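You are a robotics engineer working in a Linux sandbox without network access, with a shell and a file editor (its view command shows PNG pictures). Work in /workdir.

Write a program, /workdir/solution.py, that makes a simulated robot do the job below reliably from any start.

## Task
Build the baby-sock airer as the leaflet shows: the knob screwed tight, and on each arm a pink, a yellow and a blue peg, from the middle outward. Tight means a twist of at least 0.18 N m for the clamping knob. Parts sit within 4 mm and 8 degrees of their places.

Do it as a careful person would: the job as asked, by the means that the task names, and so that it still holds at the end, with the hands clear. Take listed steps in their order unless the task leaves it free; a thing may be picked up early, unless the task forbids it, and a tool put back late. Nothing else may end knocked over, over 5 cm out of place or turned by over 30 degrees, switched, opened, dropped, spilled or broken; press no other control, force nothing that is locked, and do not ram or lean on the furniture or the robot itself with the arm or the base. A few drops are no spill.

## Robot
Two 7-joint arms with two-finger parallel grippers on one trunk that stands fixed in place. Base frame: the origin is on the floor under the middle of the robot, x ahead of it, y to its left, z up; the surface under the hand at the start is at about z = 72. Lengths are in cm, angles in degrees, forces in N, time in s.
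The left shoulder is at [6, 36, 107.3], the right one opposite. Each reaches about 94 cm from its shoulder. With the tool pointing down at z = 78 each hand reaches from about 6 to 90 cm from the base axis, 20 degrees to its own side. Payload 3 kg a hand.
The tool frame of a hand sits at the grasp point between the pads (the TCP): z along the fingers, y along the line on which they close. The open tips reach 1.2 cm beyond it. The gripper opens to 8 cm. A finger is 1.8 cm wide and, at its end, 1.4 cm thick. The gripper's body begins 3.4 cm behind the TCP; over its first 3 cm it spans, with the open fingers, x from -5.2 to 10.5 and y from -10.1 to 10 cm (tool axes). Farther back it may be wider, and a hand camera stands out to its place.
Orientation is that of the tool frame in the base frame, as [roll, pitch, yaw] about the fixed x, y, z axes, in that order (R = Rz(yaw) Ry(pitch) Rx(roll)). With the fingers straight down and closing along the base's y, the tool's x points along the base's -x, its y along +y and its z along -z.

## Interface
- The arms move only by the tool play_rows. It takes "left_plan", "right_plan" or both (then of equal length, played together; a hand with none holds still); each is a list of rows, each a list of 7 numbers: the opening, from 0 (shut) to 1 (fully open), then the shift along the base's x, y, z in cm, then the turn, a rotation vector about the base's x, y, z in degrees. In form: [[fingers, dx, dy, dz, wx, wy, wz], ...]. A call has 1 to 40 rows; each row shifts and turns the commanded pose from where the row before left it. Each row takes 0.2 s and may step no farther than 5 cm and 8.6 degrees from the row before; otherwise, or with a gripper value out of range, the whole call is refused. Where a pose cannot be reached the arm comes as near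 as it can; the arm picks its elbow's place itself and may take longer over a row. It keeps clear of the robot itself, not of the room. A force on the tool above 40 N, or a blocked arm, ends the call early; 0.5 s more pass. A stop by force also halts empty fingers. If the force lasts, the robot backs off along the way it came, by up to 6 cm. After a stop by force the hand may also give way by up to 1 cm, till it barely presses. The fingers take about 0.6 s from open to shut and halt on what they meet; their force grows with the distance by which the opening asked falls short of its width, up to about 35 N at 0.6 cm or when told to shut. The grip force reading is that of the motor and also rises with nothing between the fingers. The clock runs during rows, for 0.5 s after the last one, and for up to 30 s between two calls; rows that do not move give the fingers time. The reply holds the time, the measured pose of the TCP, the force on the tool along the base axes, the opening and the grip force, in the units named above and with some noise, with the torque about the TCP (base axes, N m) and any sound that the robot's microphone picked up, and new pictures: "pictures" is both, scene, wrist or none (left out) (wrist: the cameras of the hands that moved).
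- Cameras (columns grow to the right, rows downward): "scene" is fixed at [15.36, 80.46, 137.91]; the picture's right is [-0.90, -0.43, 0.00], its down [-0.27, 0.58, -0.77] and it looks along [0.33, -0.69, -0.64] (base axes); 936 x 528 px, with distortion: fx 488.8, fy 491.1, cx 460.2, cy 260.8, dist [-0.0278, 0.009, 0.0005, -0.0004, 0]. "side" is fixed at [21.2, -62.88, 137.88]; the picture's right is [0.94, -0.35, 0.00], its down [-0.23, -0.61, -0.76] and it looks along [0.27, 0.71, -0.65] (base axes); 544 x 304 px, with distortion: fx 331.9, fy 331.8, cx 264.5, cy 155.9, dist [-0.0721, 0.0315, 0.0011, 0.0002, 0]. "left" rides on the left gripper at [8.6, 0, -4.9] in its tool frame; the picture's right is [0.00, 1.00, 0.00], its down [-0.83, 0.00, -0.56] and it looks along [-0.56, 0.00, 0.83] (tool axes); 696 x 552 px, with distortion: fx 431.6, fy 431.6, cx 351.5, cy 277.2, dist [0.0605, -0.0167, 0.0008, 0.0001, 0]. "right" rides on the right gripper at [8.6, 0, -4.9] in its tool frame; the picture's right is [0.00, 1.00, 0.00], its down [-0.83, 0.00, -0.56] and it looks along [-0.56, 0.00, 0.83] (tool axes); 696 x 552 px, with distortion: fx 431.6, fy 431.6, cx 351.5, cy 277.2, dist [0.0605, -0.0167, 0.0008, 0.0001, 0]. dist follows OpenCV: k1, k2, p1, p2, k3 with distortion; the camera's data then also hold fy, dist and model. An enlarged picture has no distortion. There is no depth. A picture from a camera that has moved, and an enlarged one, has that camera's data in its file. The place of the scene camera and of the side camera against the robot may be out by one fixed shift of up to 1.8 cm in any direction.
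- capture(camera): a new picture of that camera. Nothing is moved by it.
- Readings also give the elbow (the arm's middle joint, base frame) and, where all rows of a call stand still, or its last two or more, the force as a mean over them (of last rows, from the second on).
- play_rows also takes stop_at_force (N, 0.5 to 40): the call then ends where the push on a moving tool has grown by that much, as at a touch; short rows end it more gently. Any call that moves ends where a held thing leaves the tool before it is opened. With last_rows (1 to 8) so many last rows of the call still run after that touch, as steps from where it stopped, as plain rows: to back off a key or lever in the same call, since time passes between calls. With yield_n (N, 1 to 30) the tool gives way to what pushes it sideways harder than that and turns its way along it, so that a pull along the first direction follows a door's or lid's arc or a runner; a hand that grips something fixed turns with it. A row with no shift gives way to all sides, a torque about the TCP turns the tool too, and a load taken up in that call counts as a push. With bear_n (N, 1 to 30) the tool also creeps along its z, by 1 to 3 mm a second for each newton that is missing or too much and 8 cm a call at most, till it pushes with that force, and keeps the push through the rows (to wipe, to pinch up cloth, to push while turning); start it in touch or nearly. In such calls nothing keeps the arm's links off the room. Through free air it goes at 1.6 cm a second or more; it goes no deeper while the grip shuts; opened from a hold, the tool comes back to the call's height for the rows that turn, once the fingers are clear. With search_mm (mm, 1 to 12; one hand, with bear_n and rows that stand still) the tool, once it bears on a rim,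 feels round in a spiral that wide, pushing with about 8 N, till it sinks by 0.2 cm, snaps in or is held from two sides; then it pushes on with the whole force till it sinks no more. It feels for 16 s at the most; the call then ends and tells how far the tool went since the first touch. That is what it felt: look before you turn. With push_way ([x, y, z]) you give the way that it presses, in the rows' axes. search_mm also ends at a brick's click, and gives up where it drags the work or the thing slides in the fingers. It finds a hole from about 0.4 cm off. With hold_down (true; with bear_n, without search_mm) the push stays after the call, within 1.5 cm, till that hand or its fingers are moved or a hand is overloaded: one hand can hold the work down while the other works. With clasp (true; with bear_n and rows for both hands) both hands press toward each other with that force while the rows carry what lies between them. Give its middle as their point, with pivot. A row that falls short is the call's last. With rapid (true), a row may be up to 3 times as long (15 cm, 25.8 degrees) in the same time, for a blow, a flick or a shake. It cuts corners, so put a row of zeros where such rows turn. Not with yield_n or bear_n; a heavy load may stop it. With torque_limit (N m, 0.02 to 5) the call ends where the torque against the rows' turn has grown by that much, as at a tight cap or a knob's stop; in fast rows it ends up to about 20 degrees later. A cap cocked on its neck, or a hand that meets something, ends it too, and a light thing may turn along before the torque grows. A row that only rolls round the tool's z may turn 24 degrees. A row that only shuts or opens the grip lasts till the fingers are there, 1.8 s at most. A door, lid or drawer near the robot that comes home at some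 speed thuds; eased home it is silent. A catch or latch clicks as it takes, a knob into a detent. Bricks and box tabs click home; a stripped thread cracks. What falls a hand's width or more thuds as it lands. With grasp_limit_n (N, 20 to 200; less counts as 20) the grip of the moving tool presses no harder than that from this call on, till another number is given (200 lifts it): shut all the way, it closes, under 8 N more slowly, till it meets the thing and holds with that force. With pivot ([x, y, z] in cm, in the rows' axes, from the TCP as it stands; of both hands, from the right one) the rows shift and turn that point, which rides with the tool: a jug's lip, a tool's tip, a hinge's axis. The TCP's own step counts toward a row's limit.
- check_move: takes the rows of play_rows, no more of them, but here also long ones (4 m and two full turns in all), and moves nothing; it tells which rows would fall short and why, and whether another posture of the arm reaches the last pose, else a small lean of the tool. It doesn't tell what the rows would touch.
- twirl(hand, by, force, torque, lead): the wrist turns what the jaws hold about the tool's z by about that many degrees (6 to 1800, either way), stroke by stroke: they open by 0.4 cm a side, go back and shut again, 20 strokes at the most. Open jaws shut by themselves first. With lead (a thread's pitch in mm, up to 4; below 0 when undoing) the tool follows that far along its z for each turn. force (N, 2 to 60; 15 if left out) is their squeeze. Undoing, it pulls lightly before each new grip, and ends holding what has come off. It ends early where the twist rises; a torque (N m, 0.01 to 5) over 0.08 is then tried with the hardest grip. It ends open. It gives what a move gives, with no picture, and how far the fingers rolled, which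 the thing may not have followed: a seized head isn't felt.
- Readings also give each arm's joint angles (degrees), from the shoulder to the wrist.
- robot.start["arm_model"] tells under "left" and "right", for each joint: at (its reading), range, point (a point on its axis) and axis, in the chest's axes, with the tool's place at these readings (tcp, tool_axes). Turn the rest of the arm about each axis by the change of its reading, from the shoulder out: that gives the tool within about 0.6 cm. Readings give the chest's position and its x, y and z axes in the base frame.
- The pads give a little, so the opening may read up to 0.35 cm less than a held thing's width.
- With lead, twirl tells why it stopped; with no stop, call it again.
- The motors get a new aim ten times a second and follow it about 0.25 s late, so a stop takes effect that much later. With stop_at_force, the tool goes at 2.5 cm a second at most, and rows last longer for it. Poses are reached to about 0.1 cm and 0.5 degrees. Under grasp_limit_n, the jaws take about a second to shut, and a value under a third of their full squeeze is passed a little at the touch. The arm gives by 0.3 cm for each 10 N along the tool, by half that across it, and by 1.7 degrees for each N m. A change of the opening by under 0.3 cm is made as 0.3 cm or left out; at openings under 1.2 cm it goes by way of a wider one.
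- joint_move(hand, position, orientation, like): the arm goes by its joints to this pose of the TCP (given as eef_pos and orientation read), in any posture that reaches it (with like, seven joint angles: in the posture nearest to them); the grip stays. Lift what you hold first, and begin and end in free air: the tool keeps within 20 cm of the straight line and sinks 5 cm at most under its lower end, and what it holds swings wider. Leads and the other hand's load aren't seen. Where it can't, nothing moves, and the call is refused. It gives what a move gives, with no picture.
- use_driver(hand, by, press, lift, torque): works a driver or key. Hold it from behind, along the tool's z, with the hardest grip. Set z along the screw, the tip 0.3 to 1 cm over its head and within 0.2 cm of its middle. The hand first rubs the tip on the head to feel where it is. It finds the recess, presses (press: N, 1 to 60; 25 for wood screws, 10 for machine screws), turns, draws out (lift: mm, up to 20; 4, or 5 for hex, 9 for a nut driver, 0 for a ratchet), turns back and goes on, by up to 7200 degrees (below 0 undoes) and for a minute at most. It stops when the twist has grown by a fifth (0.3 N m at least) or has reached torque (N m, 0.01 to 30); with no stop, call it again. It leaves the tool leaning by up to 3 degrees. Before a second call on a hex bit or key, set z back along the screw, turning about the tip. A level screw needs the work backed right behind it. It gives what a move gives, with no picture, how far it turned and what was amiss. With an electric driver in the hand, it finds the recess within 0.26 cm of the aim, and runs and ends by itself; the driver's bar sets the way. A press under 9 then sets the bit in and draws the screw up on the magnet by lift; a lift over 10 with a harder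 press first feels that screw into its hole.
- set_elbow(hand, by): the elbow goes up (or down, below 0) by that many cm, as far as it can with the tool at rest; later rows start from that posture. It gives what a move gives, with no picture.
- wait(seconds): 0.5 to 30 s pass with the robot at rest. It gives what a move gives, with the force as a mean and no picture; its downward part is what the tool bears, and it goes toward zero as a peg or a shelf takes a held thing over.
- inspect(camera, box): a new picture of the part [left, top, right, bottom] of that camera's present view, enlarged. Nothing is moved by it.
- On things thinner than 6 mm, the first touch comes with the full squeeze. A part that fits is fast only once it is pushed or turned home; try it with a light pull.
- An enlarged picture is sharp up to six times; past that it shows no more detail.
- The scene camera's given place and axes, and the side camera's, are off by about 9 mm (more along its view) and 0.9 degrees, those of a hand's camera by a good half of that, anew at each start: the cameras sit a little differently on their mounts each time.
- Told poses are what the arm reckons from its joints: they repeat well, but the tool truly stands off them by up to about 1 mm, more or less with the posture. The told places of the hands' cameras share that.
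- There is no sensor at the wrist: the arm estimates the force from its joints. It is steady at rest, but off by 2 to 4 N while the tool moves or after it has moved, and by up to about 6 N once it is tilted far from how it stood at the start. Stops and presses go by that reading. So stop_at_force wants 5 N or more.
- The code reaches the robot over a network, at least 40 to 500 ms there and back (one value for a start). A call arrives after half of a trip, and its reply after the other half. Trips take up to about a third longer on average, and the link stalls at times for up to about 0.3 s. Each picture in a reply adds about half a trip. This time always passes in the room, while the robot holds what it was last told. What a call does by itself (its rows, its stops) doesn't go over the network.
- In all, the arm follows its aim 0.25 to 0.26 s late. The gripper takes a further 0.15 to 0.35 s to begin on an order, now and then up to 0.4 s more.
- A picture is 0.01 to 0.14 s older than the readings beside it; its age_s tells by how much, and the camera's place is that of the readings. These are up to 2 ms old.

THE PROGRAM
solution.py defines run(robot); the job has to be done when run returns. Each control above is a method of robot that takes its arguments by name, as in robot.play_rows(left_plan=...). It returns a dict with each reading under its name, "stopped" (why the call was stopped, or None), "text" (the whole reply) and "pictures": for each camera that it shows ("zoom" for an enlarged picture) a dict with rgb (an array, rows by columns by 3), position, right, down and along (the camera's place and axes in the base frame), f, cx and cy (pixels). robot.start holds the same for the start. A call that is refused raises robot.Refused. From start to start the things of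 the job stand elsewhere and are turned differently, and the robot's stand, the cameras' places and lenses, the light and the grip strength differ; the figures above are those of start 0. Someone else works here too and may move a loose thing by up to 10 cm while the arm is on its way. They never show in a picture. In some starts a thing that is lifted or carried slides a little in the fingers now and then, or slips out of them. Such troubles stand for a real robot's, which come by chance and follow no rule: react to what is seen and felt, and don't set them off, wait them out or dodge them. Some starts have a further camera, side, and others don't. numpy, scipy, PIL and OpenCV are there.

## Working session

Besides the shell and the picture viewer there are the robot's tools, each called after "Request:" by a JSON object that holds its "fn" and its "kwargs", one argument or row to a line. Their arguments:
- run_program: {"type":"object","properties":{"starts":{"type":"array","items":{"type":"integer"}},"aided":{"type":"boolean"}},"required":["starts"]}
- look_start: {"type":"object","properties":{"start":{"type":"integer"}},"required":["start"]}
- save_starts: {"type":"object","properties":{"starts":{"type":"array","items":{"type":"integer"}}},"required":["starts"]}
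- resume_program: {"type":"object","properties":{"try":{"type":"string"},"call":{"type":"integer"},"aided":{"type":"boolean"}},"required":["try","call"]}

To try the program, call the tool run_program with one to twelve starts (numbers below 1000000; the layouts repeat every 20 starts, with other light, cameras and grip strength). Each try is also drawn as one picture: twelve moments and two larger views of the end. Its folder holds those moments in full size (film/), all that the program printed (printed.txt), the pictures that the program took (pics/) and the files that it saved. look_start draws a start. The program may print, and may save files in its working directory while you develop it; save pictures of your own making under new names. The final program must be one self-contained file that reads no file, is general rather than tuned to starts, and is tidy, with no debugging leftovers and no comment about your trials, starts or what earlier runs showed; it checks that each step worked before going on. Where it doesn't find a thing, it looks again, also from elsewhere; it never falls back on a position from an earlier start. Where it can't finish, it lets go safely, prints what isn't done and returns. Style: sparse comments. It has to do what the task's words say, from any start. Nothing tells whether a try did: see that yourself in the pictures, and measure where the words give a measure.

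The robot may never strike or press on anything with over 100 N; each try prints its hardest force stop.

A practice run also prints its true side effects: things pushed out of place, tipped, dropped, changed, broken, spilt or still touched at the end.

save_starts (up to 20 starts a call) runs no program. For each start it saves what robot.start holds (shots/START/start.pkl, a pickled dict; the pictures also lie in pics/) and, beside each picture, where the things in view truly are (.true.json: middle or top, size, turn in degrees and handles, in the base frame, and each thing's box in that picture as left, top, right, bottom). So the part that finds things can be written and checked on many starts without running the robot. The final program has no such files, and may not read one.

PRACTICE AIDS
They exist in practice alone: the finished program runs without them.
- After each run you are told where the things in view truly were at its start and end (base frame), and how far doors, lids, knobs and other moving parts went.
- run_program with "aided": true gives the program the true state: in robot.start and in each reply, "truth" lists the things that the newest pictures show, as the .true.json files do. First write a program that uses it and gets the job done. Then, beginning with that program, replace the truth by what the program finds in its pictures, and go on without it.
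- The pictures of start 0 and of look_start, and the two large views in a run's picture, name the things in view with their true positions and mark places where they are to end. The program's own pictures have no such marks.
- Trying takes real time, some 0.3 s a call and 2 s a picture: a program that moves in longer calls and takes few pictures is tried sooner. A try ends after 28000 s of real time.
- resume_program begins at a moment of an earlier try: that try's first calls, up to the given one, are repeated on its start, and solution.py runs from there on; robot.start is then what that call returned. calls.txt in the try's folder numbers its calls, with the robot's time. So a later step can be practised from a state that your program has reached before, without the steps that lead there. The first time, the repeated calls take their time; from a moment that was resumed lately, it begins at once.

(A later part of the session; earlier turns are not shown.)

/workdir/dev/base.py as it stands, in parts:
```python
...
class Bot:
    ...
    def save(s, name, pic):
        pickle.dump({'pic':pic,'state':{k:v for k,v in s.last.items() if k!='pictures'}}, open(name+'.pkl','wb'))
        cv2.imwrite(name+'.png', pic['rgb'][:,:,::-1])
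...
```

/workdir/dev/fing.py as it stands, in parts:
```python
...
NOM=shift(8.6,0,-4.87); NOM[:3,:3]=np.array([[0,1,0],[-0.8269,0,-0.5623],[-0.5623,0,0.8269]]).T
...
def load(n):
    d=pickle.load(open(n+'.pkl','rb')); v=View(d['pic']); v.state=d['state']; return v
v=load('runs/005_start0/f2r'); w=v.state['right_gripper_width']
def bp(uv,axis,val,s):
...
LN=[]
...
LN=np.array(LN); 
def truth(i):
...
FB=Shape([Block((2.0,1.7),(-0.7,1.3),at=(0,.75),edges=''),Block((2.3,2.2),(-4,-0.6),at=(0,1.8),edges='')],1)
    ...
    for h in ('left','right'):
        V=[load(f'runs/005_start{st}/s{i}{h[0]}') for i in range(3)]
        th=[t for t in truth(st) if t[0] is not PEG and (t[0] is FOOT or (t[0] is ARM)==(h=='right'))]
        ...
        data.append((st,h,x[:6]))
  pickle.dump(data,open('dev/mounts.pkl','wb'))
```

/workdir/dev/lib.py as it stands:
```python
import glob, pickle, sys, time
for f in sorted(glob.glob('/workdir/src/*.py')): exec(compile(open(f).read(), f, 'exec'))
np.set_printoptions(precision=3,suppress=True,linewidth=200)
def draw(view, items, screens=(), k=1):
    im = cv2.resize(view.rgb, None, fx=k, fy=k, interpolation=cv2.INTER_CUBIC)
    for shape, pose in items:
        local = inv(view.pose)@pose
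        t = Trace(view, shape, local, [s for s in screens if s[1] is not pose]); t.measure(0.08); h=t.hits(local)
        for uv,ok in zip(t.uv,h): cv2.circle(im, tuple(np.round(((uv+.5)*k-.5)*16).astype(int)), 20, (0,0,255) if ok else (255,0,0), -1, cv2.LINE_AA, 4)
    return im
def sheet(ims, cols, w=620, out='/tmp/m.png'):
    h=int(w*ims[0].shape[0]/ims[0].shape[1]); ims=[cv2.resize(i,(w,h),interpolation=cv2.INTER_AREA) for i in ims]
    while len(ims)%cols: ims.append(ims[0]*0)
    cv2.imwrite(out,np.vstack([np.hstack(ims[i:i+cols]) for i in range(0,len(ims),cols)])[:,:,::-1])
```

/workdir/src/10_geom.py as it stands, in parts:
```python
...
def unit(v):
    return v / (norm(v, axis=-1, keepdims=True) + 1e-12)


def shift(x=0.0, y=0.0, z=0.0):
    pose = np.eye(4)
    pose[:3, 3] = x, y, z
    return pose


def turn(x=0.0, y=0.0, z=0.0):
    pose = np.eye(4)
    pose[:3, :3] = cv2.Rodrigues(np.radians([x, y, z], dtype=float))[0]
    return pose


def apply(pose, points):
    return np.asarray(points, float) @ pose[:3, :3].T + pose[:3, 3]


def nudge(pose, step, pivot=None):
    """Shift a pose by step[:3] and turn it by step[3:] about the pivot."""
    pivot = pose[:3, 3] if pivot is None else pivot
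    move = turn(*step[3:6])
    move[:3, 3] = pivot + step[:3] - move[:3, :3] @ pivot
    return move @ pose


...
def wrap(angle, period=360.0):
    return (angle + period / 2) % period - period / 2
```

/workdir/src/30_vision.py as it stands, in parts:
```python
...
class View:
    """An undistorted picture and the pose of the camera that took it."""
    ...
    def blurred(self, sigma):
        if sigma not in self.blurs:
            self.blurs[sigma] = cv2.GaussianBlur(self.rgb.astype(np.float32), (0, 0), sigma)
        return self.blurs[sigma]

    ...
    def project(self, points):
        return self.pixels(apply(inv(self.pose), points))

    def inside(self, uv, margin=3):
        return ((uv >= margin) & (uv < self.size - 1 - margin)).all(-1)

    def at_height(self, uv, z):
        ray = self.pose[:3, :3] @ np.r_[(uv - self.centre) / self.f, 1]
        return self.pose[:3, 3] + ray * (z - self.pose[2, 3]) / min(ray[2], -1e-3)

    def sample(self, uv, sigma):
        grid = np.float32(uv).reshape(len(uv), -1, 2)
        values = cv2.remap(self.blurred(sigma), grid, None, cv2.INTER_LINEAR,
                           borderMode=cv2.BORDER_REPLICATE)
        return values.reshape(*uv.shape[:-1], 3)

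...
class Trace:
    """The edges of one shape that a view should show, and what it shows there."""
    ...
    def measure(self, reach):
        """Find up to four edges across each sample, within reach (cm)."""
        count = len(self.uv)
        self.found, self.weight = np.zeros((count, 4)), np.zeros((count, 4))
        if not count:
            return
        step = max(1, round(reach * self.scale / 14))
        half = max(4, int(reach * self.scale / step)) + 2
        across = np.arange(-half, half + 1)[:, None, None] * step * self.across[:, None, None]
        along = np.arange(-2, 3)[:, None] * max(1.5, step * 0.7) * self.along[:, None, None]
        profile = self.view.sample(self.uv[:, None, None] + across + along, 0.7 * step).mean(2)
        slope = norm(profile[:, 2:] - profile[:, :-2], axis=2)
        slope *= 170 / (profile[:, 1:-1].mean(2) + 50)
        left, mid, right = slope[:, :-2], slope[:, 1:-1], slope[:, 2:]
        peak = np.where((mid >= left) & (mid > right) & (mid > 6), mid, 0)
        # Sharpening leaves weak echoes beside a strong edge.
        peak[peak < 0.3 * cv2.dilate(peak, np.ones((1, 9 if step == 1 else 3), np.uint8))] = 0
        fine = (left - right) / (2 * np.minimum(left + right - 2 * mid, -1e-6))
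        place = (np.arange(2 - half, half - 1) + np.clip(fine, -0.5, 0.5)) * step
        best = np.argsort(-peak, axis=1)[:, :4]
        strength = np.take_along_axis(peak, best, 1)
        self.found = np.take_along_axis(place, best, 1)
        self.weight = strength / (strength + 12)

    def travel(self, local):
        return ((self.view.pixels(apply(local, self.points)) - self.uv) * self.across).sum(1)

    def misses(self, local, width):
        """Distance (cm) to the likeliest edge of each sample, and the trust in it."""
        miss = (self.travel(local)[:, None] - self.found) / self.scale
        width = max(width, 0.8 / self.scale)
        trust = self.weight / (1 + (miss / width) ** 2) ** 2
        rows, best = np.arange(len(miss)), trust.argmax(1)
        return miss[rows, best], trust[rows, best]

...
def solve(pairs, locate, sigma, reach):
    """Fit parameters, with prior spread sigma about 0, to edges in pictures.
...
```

```bash
cd /workdir; cat > dev/fing2.py <<'EOF'
__name__='x'; exec(open('/workdir/dev/fing.py').read())
FS=float(sys.argv[1]) if len(sys.argv)>1 else 1e-5
data=pickle.load(open('dev/mounts.pkl','rb'))
m0=nudge(np.eye(4),data[1][2])
for k in range(12):
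    s=-1 if k<6 else 1
    LN[k]=apply(NOM@m0@inv(NOM),LN[k]+[0,s*w/2,0])-[0,s*w/2,0]
class Lines:
    def __init__(s,L,n=14):
        t=np.linspace(.08,.92,n)[None,:,None]; s.points=(L[:,:1]*(1-t)+L[:,1:]*t).reshape(-1,3); s.along=np.repeat(unit(L[:,1]-L[:,0]),n,0); s.middle=s.points.mean(0)
    def contour(s,eye): return s.points,np.ones(len(s.points),bool)
    def hides(s,p,e): return np.zeros(len(p),bool)
def fingers(L,w): return Lines(L+np.repeat([-1,1],6)[:,None,None]*EY*w/2)
D=[]
for st,h,m in data:
    V=[load(f'runs/005_start{st}/s{i}{h[0]}') for i in range(3)]; F=[load(f'runs/005_start{st}/f{i}{h[0]}') for i in (1,2)]+[V[0]]
    th=[t for t in truth(st) if t[0] is not PEG and (t[0] is FOOT or (t[0] is ARM)==(h=='right'))]
    sig=np.r_[.5,.5,.7,.5,.5,.5,FS,[.02]*3,[.04,.04,.04,.04,.04,.04]*3,[.04,.04,.3]*len(th)]
    x=np.zeros(len(sig)); x[:6]=m
    D.append(dict(st=st,h=h,V=V,F=F,th=th,x=x,sig=sig))
def locs(d,x):
    m=nudge(np.eye(4),x[:6]); K=np.diag([1+x[6],1+x[6],1,1])
    return [K@inv(nudge(v.told@m,x[10+6*i:16+6*i]))@nudge(p,np.r_[x[28+3*j:30+3*j],0,0,0,x[30+3*j]]) for i,v in enumerate(d['V']) for j,(s,p) in enumerate(d['th'])],K@inv(NOM@m)
y=np.zeros(72); sy=np.full(72,.05)
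for r,rf in [(.3,.25),(.2,.15),(.12,.1),(.1,.05),(.08,.03),(.08,.02),(.08,.02)]:
    rows=[]
    for d in D:
        ls,lf=locs(d,d['x']); h=d['h']; T=[]
        for (v,(s,p)),l in zip(itertools.product(d['V'],d['th']),ls):
            v.pose=v.told@nudge(np.eye(4),d['x'][:6]); tool=v.told@inv(NOM)
            t=Trace(v,s,l,[(FB,tool@turn(z=a)@shift(y=v.state[h+'_gripper_width']/2)) for a in (0,180)]+[q for q in d['th'] if q[1] is not p]); t.measure(r); T.append(t)
        TF=[]
        for i,v in enumerate(d['F']):
            t=Trace(v,fingers(LN+y.reshape(12,2,3),v.state[h+'_gripper_width']+d['x'][7+i]),lf); t.measure(rf); TF.append(t)
        def tr(x,y):
            ls,lf=locs(d,x); o=[t.travel(l)/t.scale/r for t,l in zip(T,ls)]
            for i,(t,v) in enumerate(zip(TF,d['F'])):
                t.points=fingers(LN+y.reshape(12,2,3),v.state[h+'_gripper_width']+x[7+i]).points[t.index]; o.append(t.travel(lf)/t.scale/rf)
            return np.concatenate(o)
        Jx=np.array([tr(d['x']+e,y) for e in np.eye(len(d['x']))*1e-5]).T/1e-5; Jy=np.array([tr(d['x'],y+e) for e in np.eye(72)*1e-5]).T/1e-5
        rows.append((Jx,Jy,np.vstack([t.found/t.scale/r for t in T]+[t.found/t.scale/rf for t in TF]),np.vstack([t.weight for t in T+TF]),np.concatenate([np.zeros(len(t.uv)) for t in T]+[1+t.index//14 for t in TF])))
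    from scipy.linalg import block_diag
    J=np.c_[block_diag(*[q[0] for q in rows]),np.vstack([q[1] for q in rows])]; Fd=np.vstack([q[2] for q in rows]); W=np.vstack([q[3] for q in rows]); isf=np.concatenate([q[4] for q in rows])
    X=np.concatenate([d['x'] for d in D]+[y]); S=np.concatenate([d['sig'] for d in D]+[sy]); X0=X.copy()
    for wd in [.7,.7,.7,.5,.5,.5,.35,.35,.35]:
        miss=(J@(X-X0))[:,None]-Fd; t=W/(1+(miss/wd)**2)**2; b=t.argmax(1); n=np.arange(len(b)); miss=miss[n,b]; t=t[n,b]
        A=J.T*t/(1.5*wd)**2; X=X-np.linalg.solve(A@J+np.diag(S**-2),A@miss+X/S**2)
    o=0
    for d in D: d['x']=X[o:o+len(d['x'])]; o+=len(d['x'])
    y=X[o:]
    print(r,np.median(abs(miss[(t>0)&(isf==0)]))*r,np.median(abs(miss[(t>0)&(isf>0)]))*rf)
print([round(float(np.percentile(abs(miss[isf==k]),80)*rf),4) for k in range(1,13)])
L=LN+y.reshape(12,2,3)
for d in D:
    out=[]
    for sel in ([2],[0],[0,2]):
        pairs=[(d['F'][i],fingers(L,d['F'][i].state[d['h']+'_gripper_width']),[]) for i in sel]
        x,_,hits=solve(pairs,lambda x:[inv(NOM@nudge(np.eye(4),d['x'][:6]+x))]*len(sel),[3,3,3,9,9,9],0.12); out.append(x)
    print(d['st'],d['h'],d['x'][:10],'kin',abs(d['x'][10:28].reshape(3,6)).max(0),'\n    ',*out)
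print(L.reshape(12,6)); np.save('dev/lines.npy',L)
EOF
time python3 dev/fing2.py 0.01 | grep -v '^    ' | head -16 | cut -c1-100;  python3 dev/fing2.py
```

```text
0.3 0.03440075197842779 0.0071136659486519815
0.2 0.031273999445898905 0.0041473797839298365
0.12 0.029431714371877134 0.003166712567257881
0.1 0.028894215876911912 0.002543754920356863
0.08 0.029082835787471756 0.0021636667382405536
0.08 0.028952018349591206 0.002021186593635553
0.08 0.02882092279937944 0.0020126546894717453
[0.0032, 0.0025, 0.0022, 0.0117, 0.0082, 0.0678, 0.0039, 0.0031, 0.0027, 0.0087, 0.0097, 0.0744]
0 left [ 0.263 -0.321  0.288  0.12  -0.19  -0.293 -0.004 -0.002 -0.003  0.002] kin [0.043 0.059 0.02
0 right [ 0.032  0.033  0.142  0.062 -0.123 -0.134 -0.    -0.003 -0.001  0.005] kin [0.061 0.08  0.0
4 left [ 0.203  0.108  0.043  0.392 -0.373  0.314 -0.003  0.001 -0.     0.007] kin [0.038 0.027 0.04
4 right [ 0.428  0.121  0.093  0.046  0.024 -0.039 -0.004  0.     0.     0.01 ] kin [0.036 0.063 0.0
18 left [ 0.037  0.117  0.828  0.145  0.214  0.13  -0.007  0.001 -0.011  0.003] kin [0.02  0.032 0.0
18 right [-0.08   0.105 -0.304  0.166  0.276  0.205 -0.004 -0.    -0.007  0.006] kin [0.041 0.049 0.
39 left [ 0.171  0.532  1.406  0.683 -0.161 -0.244 -0.001  0.004 -0.016  0.005] kin [0.05  0.02  0.0
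39 right [-0.012  0.164  0.769 -0.365 -0.169 -0.024 -0.005 -0.    -0.019 -0.005] kin [0.042 0.068 0.
0.3 0.03447890230245763 0.008327711595282564
0.2 0.031276985615784576 0.0049676623369961205
0.12 0.029819954607312925 0.0036196607466276822
0.1 0.029243903242865556 0.0026647305549707505
0.08 0.029290474478993273 0.00227413434541002
0.08 0.029370388360977384 0.002067040059202725
0.08 0.02922936875841363 0.002033026818003942
[0.0034, 0.0031, 0.0023, 0.0121, 0.0081, 0.0637, 0.0035, 0.0031, 0.0028, 0.0086, 0.0106, 0.1015]
0 left [ 0.266 -0.336  0.17   0.108 -0.218 -0.29  -0.    -0.001 -0.008  0.014] kin [0.043 0.055 0.023 0.08  0.051 0.06 ] 
     [ 0.025 -0.012  0.023 -0.107 -0.09   0.068] [ 0.05  -0.027  0.016 -0.198 -0.3    0.   ] [ 0.001 -0.034  0.028 -0.252 -0.001 -0.001]
0 right [ 0.027  0.023  0.064  0.045 -0.114 -0.137  0.    -0.009 -0.011  0.007] kin [0.06  0.09  0.034 0.04  0.041 0.017] 
     [-0.028 -0.042  0.027 -0.275  0.125 -0.049] [-0.046  0.026 -0.028  0.198  0.238 -0.083] [-0.013 -0.012  0.006 -0.078  0.065 -0.013]
4 left [ 0.203  0.092 -0.067  0.357 -0.381  0.32  -0.     0.    -0.008  0.017] kin [0.031 0.021 0.046 0.012 0.023 0.04 ] 
     [-0.006 -0.025  0.028 -0.191  0.014  0.007] [-0.006  0.023 -0.012  0.142  0.019 -0.052] [ 0.019  0.005  0.01   0.002 -0.093  0.041]
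4 right [ 0.423  0.105 -0.017  0.003  0.04  -0.047 -0.    -0.001 -0.007  0.018] kin [0.037 0.055 0.026 0.031 0.026 0.02 ] 
     [ 0.028 -0.019  0.029 -0.176 -0.125  0.08 ] [ 0.003  0.031 -0.017  0.202 -0.002  0.035] [ 0.023  0.003  0.013 -0.018 -0.103  0.07 ]
18 left [ 0.03   0.096  0.683  0.112  0.234  0.118 -0.     0.012 -0.011  0.032] kin [0.02  0.055 0.103 0.031 0.014 0.012] 
     [ 0.023 -0.051  0.055 -0.418 -0.098  0.057] [ 0.047  0.022  0.011  0.078 -0.292  0.015] [ 0.01  -0.035  0.045 -0.316 -0.052  0.017]
18 right [-0.087  0.088 -0.422  0.114  0.293  0.2   -0.    -0.001 -0.015  0.015] kin [0.045 0.044 0.062 0.022 0.042 0.023] 
     [ 0.009 -0.062  0.042 -0.389 -0.034  0.033] [-0.046  0.026 -0.012  0.156  0.221 -0.086] [-0.009 -0.022  0.019 -0.149  0.041  0.001]
39 left [ 0.166  0.523  1.327  0.666 -0.147 -0.267  0.    -0.    -0.026 -0.001] kin [0.058 0.017 0.046 0.022 0.018 0.034] 
     [ 0.122  0.048 -0.017  0.349 -0.579  0.237] [ 0.072  0.021 -0.004  0.119 -0.467  0.027] [ 0.021  0.029 -0.01   0.201 -0.112  0.027]
39 right [-0.023  0.156  0.648 -0.353 -0.126 -0.042 -0.    -0.002 -0.027  0.004] kin [0.047 0.076 0.061 0.045 0.038 0.019] 
     [-0.144 -0.253  0.132 -1.795  0.652 -0.262] [ 0.009  0.054 -0.027  0.359 -0.035  0.032] [ 0.007 -0.016  0.01  -0.121 -0.04  -0.014]
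[[ 0.811 -0.92   0.994  0.837 -0.91  -0.459]
 [ 0.778 -0.771 -0.531 -0.962 -0.775 -0.524]
 [-0.965 -0.724 -0.476 -0.96   0.078 -0.458]
 [ 0.693  0.088  1.122  0.719 -1.331  1.146]
 [ 0.833 -1.404  0.955  0.845 -1.408 -0.47 ]
 [ 0.718 -0.845 -0.577  0.906 -1.868 -1.48 ]
 [ 0.811  1.01   0.983  0.819  1.007 -0.464]
 [ 0.767  0.87  -0.518 -0.973  0.864 -0.52 ]
 [-0.962  0.914 -0.477 -0.952  0.093 -0.462]
 [ 0.703  0.083  1.123  0.722  1.558  1.147]
 [ 0.845  1.483  0.969  0.818  1.514 -0.483]
 [ 0.752  1.036 -0.514  0.885  2.037 -1.457]]
real	0m20.039s
user	0m26.210s
sys	0m1.668s
```

```bash
cd /workdir; cat > src/40_kin.py <<'EOF'

# -------------------------------------------------------------- kinematics

class Kinematics:
    """The arm's joints, for many postures at once; angles in degrees."""

    def __init__(self, model, chest):
        self.rest = np.array(model["at"], float)
        self.low, self.high = np.array(model["range"], float).T
        self.points = apply(chest, model["point"])
        self.axes = unit(np.array(model["axis"]) @ chest[:3, :3].T)
        tool = shift(*model["tcp"])
        tool[:3, :3] = Rotation.from_matrix(np.transpose(model["tool_axes"])).as_matrix()
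        self.tool = chest @ tool
        self.shoulder = self.points[0]

    def forward(self, joints):
        pose = np.tile(np.eye(4), (len(joints), 1, 1))
        points, axes = [], []
        for point, axis, angle in zip(self.points, self.axes, np.radians(joints - self.rest).T):
            points.append(pose[:, :3, :3] @ point + pose[:, :3, 3])
            axes.append(pose[:, :3, :3] @ axis)
            link = np.tile(np.eye(4), (len(joints), 1, 1))
            link[:, :3, :3] = Rotation.from_rotvec(angle[:, None] * axis).as_matrix()
            link[:, :3, 3] = point - link[:, :3, :3] @ point
            pose = pose @ link
        return pose @ self.tool, np.stack(points, 1), np.stack(axes, 1)

    def seed(self, goals):
        """Elbow-up postures that face the goals."""
        def bearing(v):
            return np.degrees(np.arctan2(v[..., 1], v[..., 0]))

        swing = bearing(goals[:, :3, 3] - self.shoulder) - bearing(self.tool[:3, 3] - self.shoulder)
        spin = goals[:, :3, :3] @ self.tool[:3, :3].T
        yaw = np.degrees(np.arctan2(spin[:, 1, 0] - spin[:, 0, 1], spin[:, 0, 0] + spin[:, 1, 1]))
        joints = np.tile(self.rest, (len(goals), 1))
        joints[:, 0] += swing * np.sign(self.axes[0, 2])
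        middle = (self.low[6] + self.high[6]) / 2
        joints[:, 6] = middle + wrap(joints[:, 6] + (yaw - swing) * np.sign(self.axes[6, 2]) - middle)
        return joints

    def inverse(self, goals, joints=None, spare=(4, 4, 4, 1.5, 8, 6, 10), rounds=40):
        """Postures for the goals, and by how much (cm) each falls short."""
        goals = np.reshape(goals, (-1, 4, 4))
        joints = self.seed(goals) if joints is None else np.array(joints, float)
        low, high = self.low + spare, self.high - spare
        low[3] = max(low[3], STRETCHED_ELBOW)
        for i in range(rounds):
            joints = np.clip(joints, low, high)
            pose, points, axes = self.forward(joints)
            spin = Rotation.from_matrix(goals[:, :3, :3] @ pose[:, :3, :3].transpose(0, 2, 1))
            miss = np.c_[goals[:, :3, 3] - pose[:, :3, 3], 30 * spin.as_rotvec()]
            rates = np.concatenate([np.cross(axes, pose[:, None, :3, 3] - points), 30 * axes], 2)
            wish = np.zeros_like(joints)
            wish[:, 2] = -np.radians(joints[:, 2]) * (0.3 if i < rounds / 3 else 0)
            free = np.ones_like(joints)
            for _ in range(2):
                used = rates * free[..., None]
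                rest = miss - np.einsum("nj,njk->nk", wish, used)
                gram = used.transpose(0, 2, 1) @ used + 0.5 * np.eye(6)
                step = wish + (used @ np.linalg.solve(gram, rest[..., None]))[..., 0]
                free[((joints >= high) & (step > 0)) | ((joints <= low) & (step < 0))] = 0
            joints = joints + np.degrees(step) / np.maximum(1, np.abs(step).max(1, keepdims=True) / 0.25)
        return np.clip(joints, low, high), norm(miss, axis=1)


STRETCHED_ELBOW = 45

EOF
cat > /tmp/k.py <<'EOF'
exec(open('/workdir/dev/lib.py').read())
s=pickle.load(open('shots/0/start.pkl','rb'))
K=Kinematics(s['arm_model']['right'],shift(z=107.3))
DOWN=np.diag([-1.,1,-1,1])
np.set_printoptions(precision=1)
for z in (74.5,80,84,88,92,96,100):
    rs=np.arange(22,32,0.5); t=time.time()
    G=np.array([shift(6+r,-36,z)@turn(z=90)@DOWN for r in rs])
    q0=K.seed(G); q,m=K.inverse(G); a=np.flatnonzero((m<.05)&(abs(q[:,4])<12))[0]
    q0[:,2]+=50; q0[:,0]-=40; q2,m2=K.inverse(G,q0,spare=(1,1,1,.2,1,1,1),rounds=150); b=np.flatnonzero(m2<.05)[0]
    print(z,rs[a],q[a],'|',rs[np.flatnonzero(m<.05)[0]],rs[b],q2[b],time.time()-t)
for z in (76,90,100):
    rs=np.arange(60,85,1.); q,m=K.inverse(np.array([shift(6+r*.7071,-36+r*.7071,z)@DOWN for r in rs])); a=np.flatnonzero(m<.05)[-1]; print(z,rs[a],q[a])
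np.set_printoptions(precision=4)
A=[]
for f in glob.glob('runs/00[345]*/*.pkl'):
    d=pickle.load(open(f,'rb'))
    if 'pic' not in d: continue
    v=View(d['pic'])
    for h in ('left','right'):
        T=shift(*d['state'][h+'_eef_pos']); T[:3,:3]=Rotation.from_euler('xyz',d['state'][h+'_orientation'],degrees=True).as_matrix()
        M=inv(T)@v.told
        if norm(M[:3,3]-[8.6,0,-4.9])<1: A.append(M[:3].T.ravel())
print(np.median(A,0),np.std(A,0))
EOF
python3 /tmp/k.py
```

```text
74.5 27.5 [  0.6  19.1  -1.2 172.2  -1.9 -11.3 -88.6] | 22.0 22.0 [ -69.5  -60.3  119.8  171.4  115.    56.3 -150.5] 0.08834433555603027
80 30.0 [ -1.2   3.3   1.  172.3  -0.8   4.3 -89.5] | 25.0 24.0 [ -69.5  -30.2   99.6  173.5   88.3   29.7 -146.5] 0.09043049812316895
84 31.0 [ -0.6  -7.    0.7 172.1   0.3  15.  -90.2] | 26.5 26.0 [ -57.   -44.8   84.3  173.8   78.3   45.8 -138.4] 0.09020423889160156
88 31.0 [ -0.6 -17.5   0.8 172.3   0.5  25.2 -90.4] | 27.0 26.0 [ -55.4  -80.5   83.4  173.8   82.4   81.3 -139.2] 0.0793609619140625
92 30.5 [ -0.6 -27.7   0.8 172.1   0.7  35.6 -90.4] | 26.0 25.5 [ -53.9  -84.3   73.1  173.8   72.6   86.1 -138. ] 0.07888627052307129
96 29.0 [ -0.7 -38.8   0.9 172.2   0.8  46.6 -90.5] | 24.5 24.0 [ -53.   -90.1   62.9  173.8   63.    92.9 -137.5] 0.08366703987121582
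100 26.5 [ -0.8 -51.1   0.9 172.3   0.8  58.8 -90.7] | 22.5 22.0 [ -47.4  -88.2   48.7  173.8   48.7   92.3 -132.7] 0.08295130729675293
76 79.0 [44.5 73.7  1.  45.5 -1.1 60.8 45.3]
90 79.0 [44.6 59.1  0.8 51.5 -0.8 69.4 45.3]
100 78.0 [44.6 51.7  0.7 50.  -0.6 78.3 45.2]
[ 0.0008  1.     -0.0001 -0.8268  0.0007 -0.5624 -0.5624  0.0006  0.8268  8.584   0.0163 -4.8838] [0.0021 0.     0.0011 0.0006 0.0019 0.0009 0.0009 0.0015 0.0006 0.0506 0.0598 0.0326]
```

```bash
cd /workdir; cat > /tmp/c.py <<'EOF'
__name__='x'; exec(open('/workdir/dev/fing.py').read())
from collections import defaultdict
C=defaultdict(list); WD=[]
for i in range(20):
    s=pickle.load(open(f'shots/{i}/start.pkl','rb')); seen={}
    for f in glob.glob(f'shots/{i}/pics/*.true.json'):
        for t in json.load(open(f))['things']: seen[(t['name'],tuple(t['centre']))]=t
    VV=[View(s['pictures'][h]) for h in ('left','right')]+[load(f[:-4]) for f in glob.glob(f'runs/005_start{i if i!=19 else 39}/s??.pkl')]
    for v in VV:
        L=np.log(v.blurred(1.5)+6); ch=np.dstack([L[...,0]-L[...,1],L[...,2]-L[...,1],L[...,1]])
        m=(ch[...,0]>0.1)&(ch[...,0]<0.55)&(ch[...,1]<-0.35); wood=np.median(ch[m],0); WD.append(np.r_[wood,ch[m].std(0)])
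        for t in seen.values():
            x,y,z=t['centre']; n=t['name']; p=np.array([x,y,t['foot_top_z'][1]])
            if 'foot' in n: p=np.array([x+4,y+2,73.5])
            if 'dish' in n: p=np.array([x+4,y-2,73])
            if 'hub' in n: p+=apply(turn(z=t['yaw']),[1.8,1.8,0])
            if ' arm' in n: p+=apply(turn(z=t['yaw']),[3.1,0,0])
            uv=v.project(p)
            if v.inside(uv,20) and uv[1]<400: C[n].append(ch[int(uv[1]),int(uv[0])]-wood)
np.set_printoptions(precision=2)
print('wood',np.percentile(WD,[0,50,100],axis=0))
for n,c in C.items(): print(n,len(c),*np.percentile(c,[3,50,97],axis=0))
EOF
python3 /tmp/c.py
cat > /tmp/g.py <<'EOF'
__name__='x'; exec(open('/workdir/dev/fing.py').read())
data=pickle.load(open('dev/mounts.pkl','rb'))
for st,h,m in data:
  if h=='right':
    out=[]
    for g in (1,1.6,2.2):
        v=load(f'runs/005_start{st}/s2r'); v.pose=v.told@nudge(np.eye(4),m); v.rgb=255*(v.rgb/255.)**g
        s,p=[t for t in truth(st) if t[0] is ARM][0]
        f=fit(v,s,p,[.3,.3,.3,1,1,1],.3); l=inv(v.pose)@f.pose; t=Trace(v,s,l); t.measure(.08); ms,tr=t.misses(l,.03)
        sg=np.sign(v.sample(t.uv+2*t.across,1).sum(1)-v.sample(t.uv-2*t.across,1).sum(1)); top=t.points[:,2]>.9
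        out+=[np.median((ms*sg)[top])*t.scale,np.median(abs(ms[top]))*t.scale,f.pose[2,3]-74.9]
    print(st,np.array(out))
EOF
python3 /tmp/g.py
```

```text
wood [[ 0.15 -0.56  4.56  0.02  0.03  0.15]
 [ 0.22 -0.47  4.89  0.02  0.04  0.19]
 [ 0.34 -0.4   5.09  0.03  0.09  0.3 ]]
weighted airer foot 25 [-0.5   0.28 -0.13] [-0.49  0.32  0.2 ] [-0.47  0.34  0.35]
drip dish 18 [-0.22  0.36  0.42] [-0.2   0.38  0.55] [-0.19  0.39  0.6 ]
airer arm 87 [-0.21  0.36  0.15] [-0.2   0.38  0.42] [-0.18  0.4   0.52]
pink hanging peg 38 [ 0.09  0.49 -0.21] [0.18 0.52 0.09] [0.23 0.55 0.22]
yellow hanging peg 43 [-0.1  -0.53  0.09] [-0.05 -0.43  0.33] [-0.03 -0.14  0.42]
blue hanging peg 42 [-0.68  0.6  -0.28] [-0.6   0.68 -0.02] [-0.42  0.74  0.15]
square mast 9 [-0.21  0.19 -0.16] [-0.18  0.36  0.32] [-0.08  0.45  0.66]
square hub 8 [-0.48  0.3   0.35] [-0.47  0.32  0.44] [-0.41  0.35  0.56]
0 [0.282 0.373 0.271 0.291 0.385 0.264 0.268 0.346 0.203]
4 [0.288 0.32  0.726 0.239 0.264 0.721 0.217 0.234 0.532]
18 [ 0.226  0.313  0.07   0.171  0.248  0.018  0.107  0.164 -0.11 ]
39 [0.201 0.308 0.057 0.202 0.293 0.073 0.172 0.263 0.068]
```

```bash
cd /workdir; python3 - <<'EOF'
s=open('/workdir/src/30_vision.py').read()
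s=s.replace("""        slope *= 170 / (profile[:, 1:-1].mean(2) + 50)
""","")
s=s.replace("""        peak = np.where((mid >= left) & (mid > right) & (mid > 6), mid, 0)
""","""        contrast = mid * 170 / (profile[:, 2:-2].mean(2) + 50)
        peak = np.where((mid >= left) & (mid > right) & (contrast > 6), contrast, 0)
""")
open('/workdir/src/30_vision.py','w').write(s)
EOF
python3 /tmp/g.py; python3 dev/ba.py | sed -n 9,15p; python3 dev/fing2.py | grep -v '^    ' | sed -n '7,$p' | cut -c1-150
```

```text
0 [ 0.046  0.116 -0.057 -0.014  0.106 -0.135 -0.071  0.114 -0.211]
4 [ 0.142  0.166  0.191  0.035  0.077 -0.027 -0.048  0.081 -0.198]
18 [ 0.011  0.09  -0.135 -0.061  0.119 -0.221 -0.117  0.153 -0.264]
39 [ 0.064  0.096 -0.106  0.007  0.064 -0.17  -0.048  0.065 -0.239]
0.05 0.0032354828156928384 [ 0.203 -0.388  0.129  0.129 -0.159 -0.247 -0.012  0.021 -0.002 -0.017 -0.075 -0.042]
foot [14.369  1.318  3.188  4.602  1.877]
dish [15.027  1.708 14.41   5.408  0.906  4.785]
hub [5.904 2.149 1.478 1.261 2.004]
mast [ 1.824 11.543  2.616 12.047  1.406 15.151  0.802 16.633]
knob [4.209 0.289 2.939 2.134 0.869]
arm [ 1.106 -0.847  1.849  1.789  0.967 12.044  2.802  1.389  1.787  3.64   3.399]
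0.08 0.015156068962359291 0.0020133564882768335
[0.0035, 0.0034, 0.002, 0.0112, 0.0067, 0.0635, 0.0035, 0.0031, 0.0019, 0.0079, 0.0086, 0.0804]
0 left [ 0.259 -0.342  0.113  0.081 -0.205 -0.274 -0.    -0.    -0.009  0.026] kin [0.036 0.057 0.054 0.079 0.06  0.066] 
0 right [ 0.02   0.02   0.011  0.026 -0.106 -0.136 -0.    -0.01  -0.013  0.015] kin [0.047 0.088 0.015 0.053 0.046 0.025] 
4 left [ 0.199  0.094 -0.121  0.355 -0.387  0.338 -0.    -0.003 -0.01   0.023] kin [0.041 0.015 0.089 0.015 0.029 0.053] 
4 right [ 0.408  0.116 -0.061  0.028  0.084 -0.057  0.    -0.01  -0.013  0.014] kin [0.05  0.027 0.057 0.04  0.023 0.023] 
18 left [ 0.029  0.103  0.626  0.143  0.196  0.107 -0.     0.01  -0.014  0.035] kin [0.022 0.043 0.098 0.018 0.03  0.031] 
18 right [-0.095  0.092 -0.471  0.112  0.309  0.208 -0.    -0.005 -0.02   0.018] kin [0.043 0.024 0.03  0.018 0.027 0.022] 
39 left [ 0.156  0.519  1.268  0.643 -0.12  -0.263 -0.     0.001 -0.027  0.015] kin [0.079 0.026 0.041 0.038 0.025 0.038] 
39 right [-0.04   0.159  0.6   -0.359 -0.068 -0.063 -0.    -0.007 -0.031  0.006] kin [0.058 0.092 0.074 0.048 0.046 0.019] 
[[ 0.838 -0.931  0.994  0.866 -0.921 -0.459]
 [ 0.778 -0.783 -0.571 -0.962 -0.785 -0.567]
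 [-0.978 -0.723 -0.504 -0.971  0.078 -0.486]
 [ 0.682  0.088  1.114  0.708 -1.331  1.129]
 [ 0.834 -1.421  0.955  0.855 -1.421 -0.47 ]
 [ 0.718 -0.853 -0.566  0.903 -1.867 -1.481]
 [ 0.84   1.009  0.983  0.852  1.004 -0.464]
 [ 0.767  0.866 -0.565 -0.973  0.862 -0.564]
 [-0.98   0.914 -0.504 -0.965  0.093 -0.491]
 [ 0.698  0.084  1.11   0.713  1.559  1.129]
 [ 0.858  1.479  0.97   0.843  1.506 -0.483]
 [ 0.701  0.997 -0.569  0.868  2.026 -1.474]]
```

```bash
cd /workdir; python3 - <<'EOF'
s=open('/workdir/dev/fing2.py').read()
s=s.replace("X=X-np.linalg.solve(A@J+np.diag(S**-2),A@miss+X/S**2)","CV=np.diag(S**2); CV[-72:,-72:]+=np.tile(np.eye(3),(24,24))*.3**2; PR=inv(CV); X=X-np.linalg.solve(A@J+PR,A@miss+PR@X)")
open('/workdir/dev/fing2.py','w').write(s)
EOF
python3 dev/fing2.py | tail -12
```

```text
[[ 0.898 -0.956  0.851  0.923 -0.946 -0.602]
 [ 0.903 -0.811 -0.616 -0.837 -0.812 -0.613]
 [-0.835 -0.828 -0.59  -0.831 -0.026 -0.572]
 [ 0.825 -0.015  0.997  0.842 -1.434  1.017]
 [ 0.892 -1.445  0.812  0.91  -1.445 -0.613]
 [ 0.817 -0.948 -0.73   1.03  -1.972 -1.621]
 [ 0.904  0.951  0.84   0.911  0.947 -0.607]
 [ 0.892  0.808 -0.617 -0.848  0.805 -0.617]
 [-0.832  0.811 -0.591 -0.819 -0.01  -0.577]
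 [ 0.834 -0.02   0.995  0.844  1.455  1.015]
 [ 0.935  1.412  0.828  0.908  1.443 -0.624]
 [ 0.833  0.888 -0.719  0.988  1.917 -1.624]]
```

```bash
cd /workdir; cat > /tmp/c.py <<'EOF'
__name__='x'; exec(open('/workdir/dev/fing.py').read())
np.set_printoptions(precision=2)
v=load('runs/002_start0/trayr'); v.pose=v.told@nudge(np.eye(4),np.array([.02,.02,.01,.03,-.1,-.14]))
B=inv(shift(35.37,-19.7,72)@turn(z=-3.82))
for z,pts in ((78.7,[(843,107),(1272,140),(1239,286),(855,260)]),(73,[(866,75),(1250,106),(1179,451),(886,436)]),(74.9,[(893,321),(893,329),(1191,342),(896,426),(896,432)])):
    print([apply(B,v.at_height(np.array(p)-[696,0],z)) for p in pts])
v=load('runs/002_start0/trayl'); v.pose=v.told@nudge(np.eye(4),np.array([.26,-.34,.11,.08,-.2,-.27]))
B=inv(shift(32.81,31.6,72)@turn(z=2))
print([apply(B,v.at_height(np.array(p),73)) for p in [(225,106),(531,96),(501,392),(258,396)]], apply(B,[51.22,32.19,72]))
print([v.at_height(np.array(p),72) for p in [(0,53),(696,55),(696,232),(632,448)]])
v=load('runs/002_start0/leaf_l'); print(v.at_height(np.array([696-96/2,552-815/2]),72),v.at_height(np.array([696-1226/2,552-1042/2]),72))
v=load('runs/003_start0/mast_side'); v.pose=v.told@nudge(np.eye(4),np.array([.2,-.39,.13,.13,-.16,-.25]))
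z=np.arange(87.7,89,.01); uv=v.project(np.c_[z*0+32.81,z*0+31.2,z]); g=v.sample(uv,.7).mean(1); g-=g.mean()
p=np.arange(.08,.4,.002); print('pitch',p[np.argmax([abs((g*np.exp(2j*np.pi*z/q)).sum()) for q in p])])
EOF
python3 /tmp/c.py
```

```text
[array([ -4.51, -12.12,   6.7 ]), array([-4.55, 12.49,  6.7 ]), array([ 4.48, 12.57,  6.7 ]), array([  4.56, -12.1 ,   6.7 ])]
[array([ -6.68, -12.94,   1.  ]), array([-6.67, 13.27,  1.  ]), array([22.63, 13.5 ,  1.  ]), array([ 22.96, -13.04,   1.  ])]
[array([ 10.55, -11.24,   2.9 ]), array([ 11.23, -11.27,   2.9 ]), array([10.62, 11.78,  2.9 ]), array([ 20.25, -11.41,   2.9 ]), array([ 20.86, -11.43,   2.9 ])]
[array([-5.73, -4.21,  1.  ]), array([-5.75, 21.83,  1.  ]), array([23.62, 21.83,  1.  ]), array([23.5 , -4.34,  1.  ])] [18.42 -0.05  0.  ]
[array([23.11,  8.15, 72.  ]), array([22.99, 66.96, 72.  ]), array([38.19, 71.08, 72.  ]), array([63.74, 70.66, 72.  ])]
[76.32 35.71 72.  ] [66.65 -7.83 72.  ]
pitch 0.22800000000000015
```

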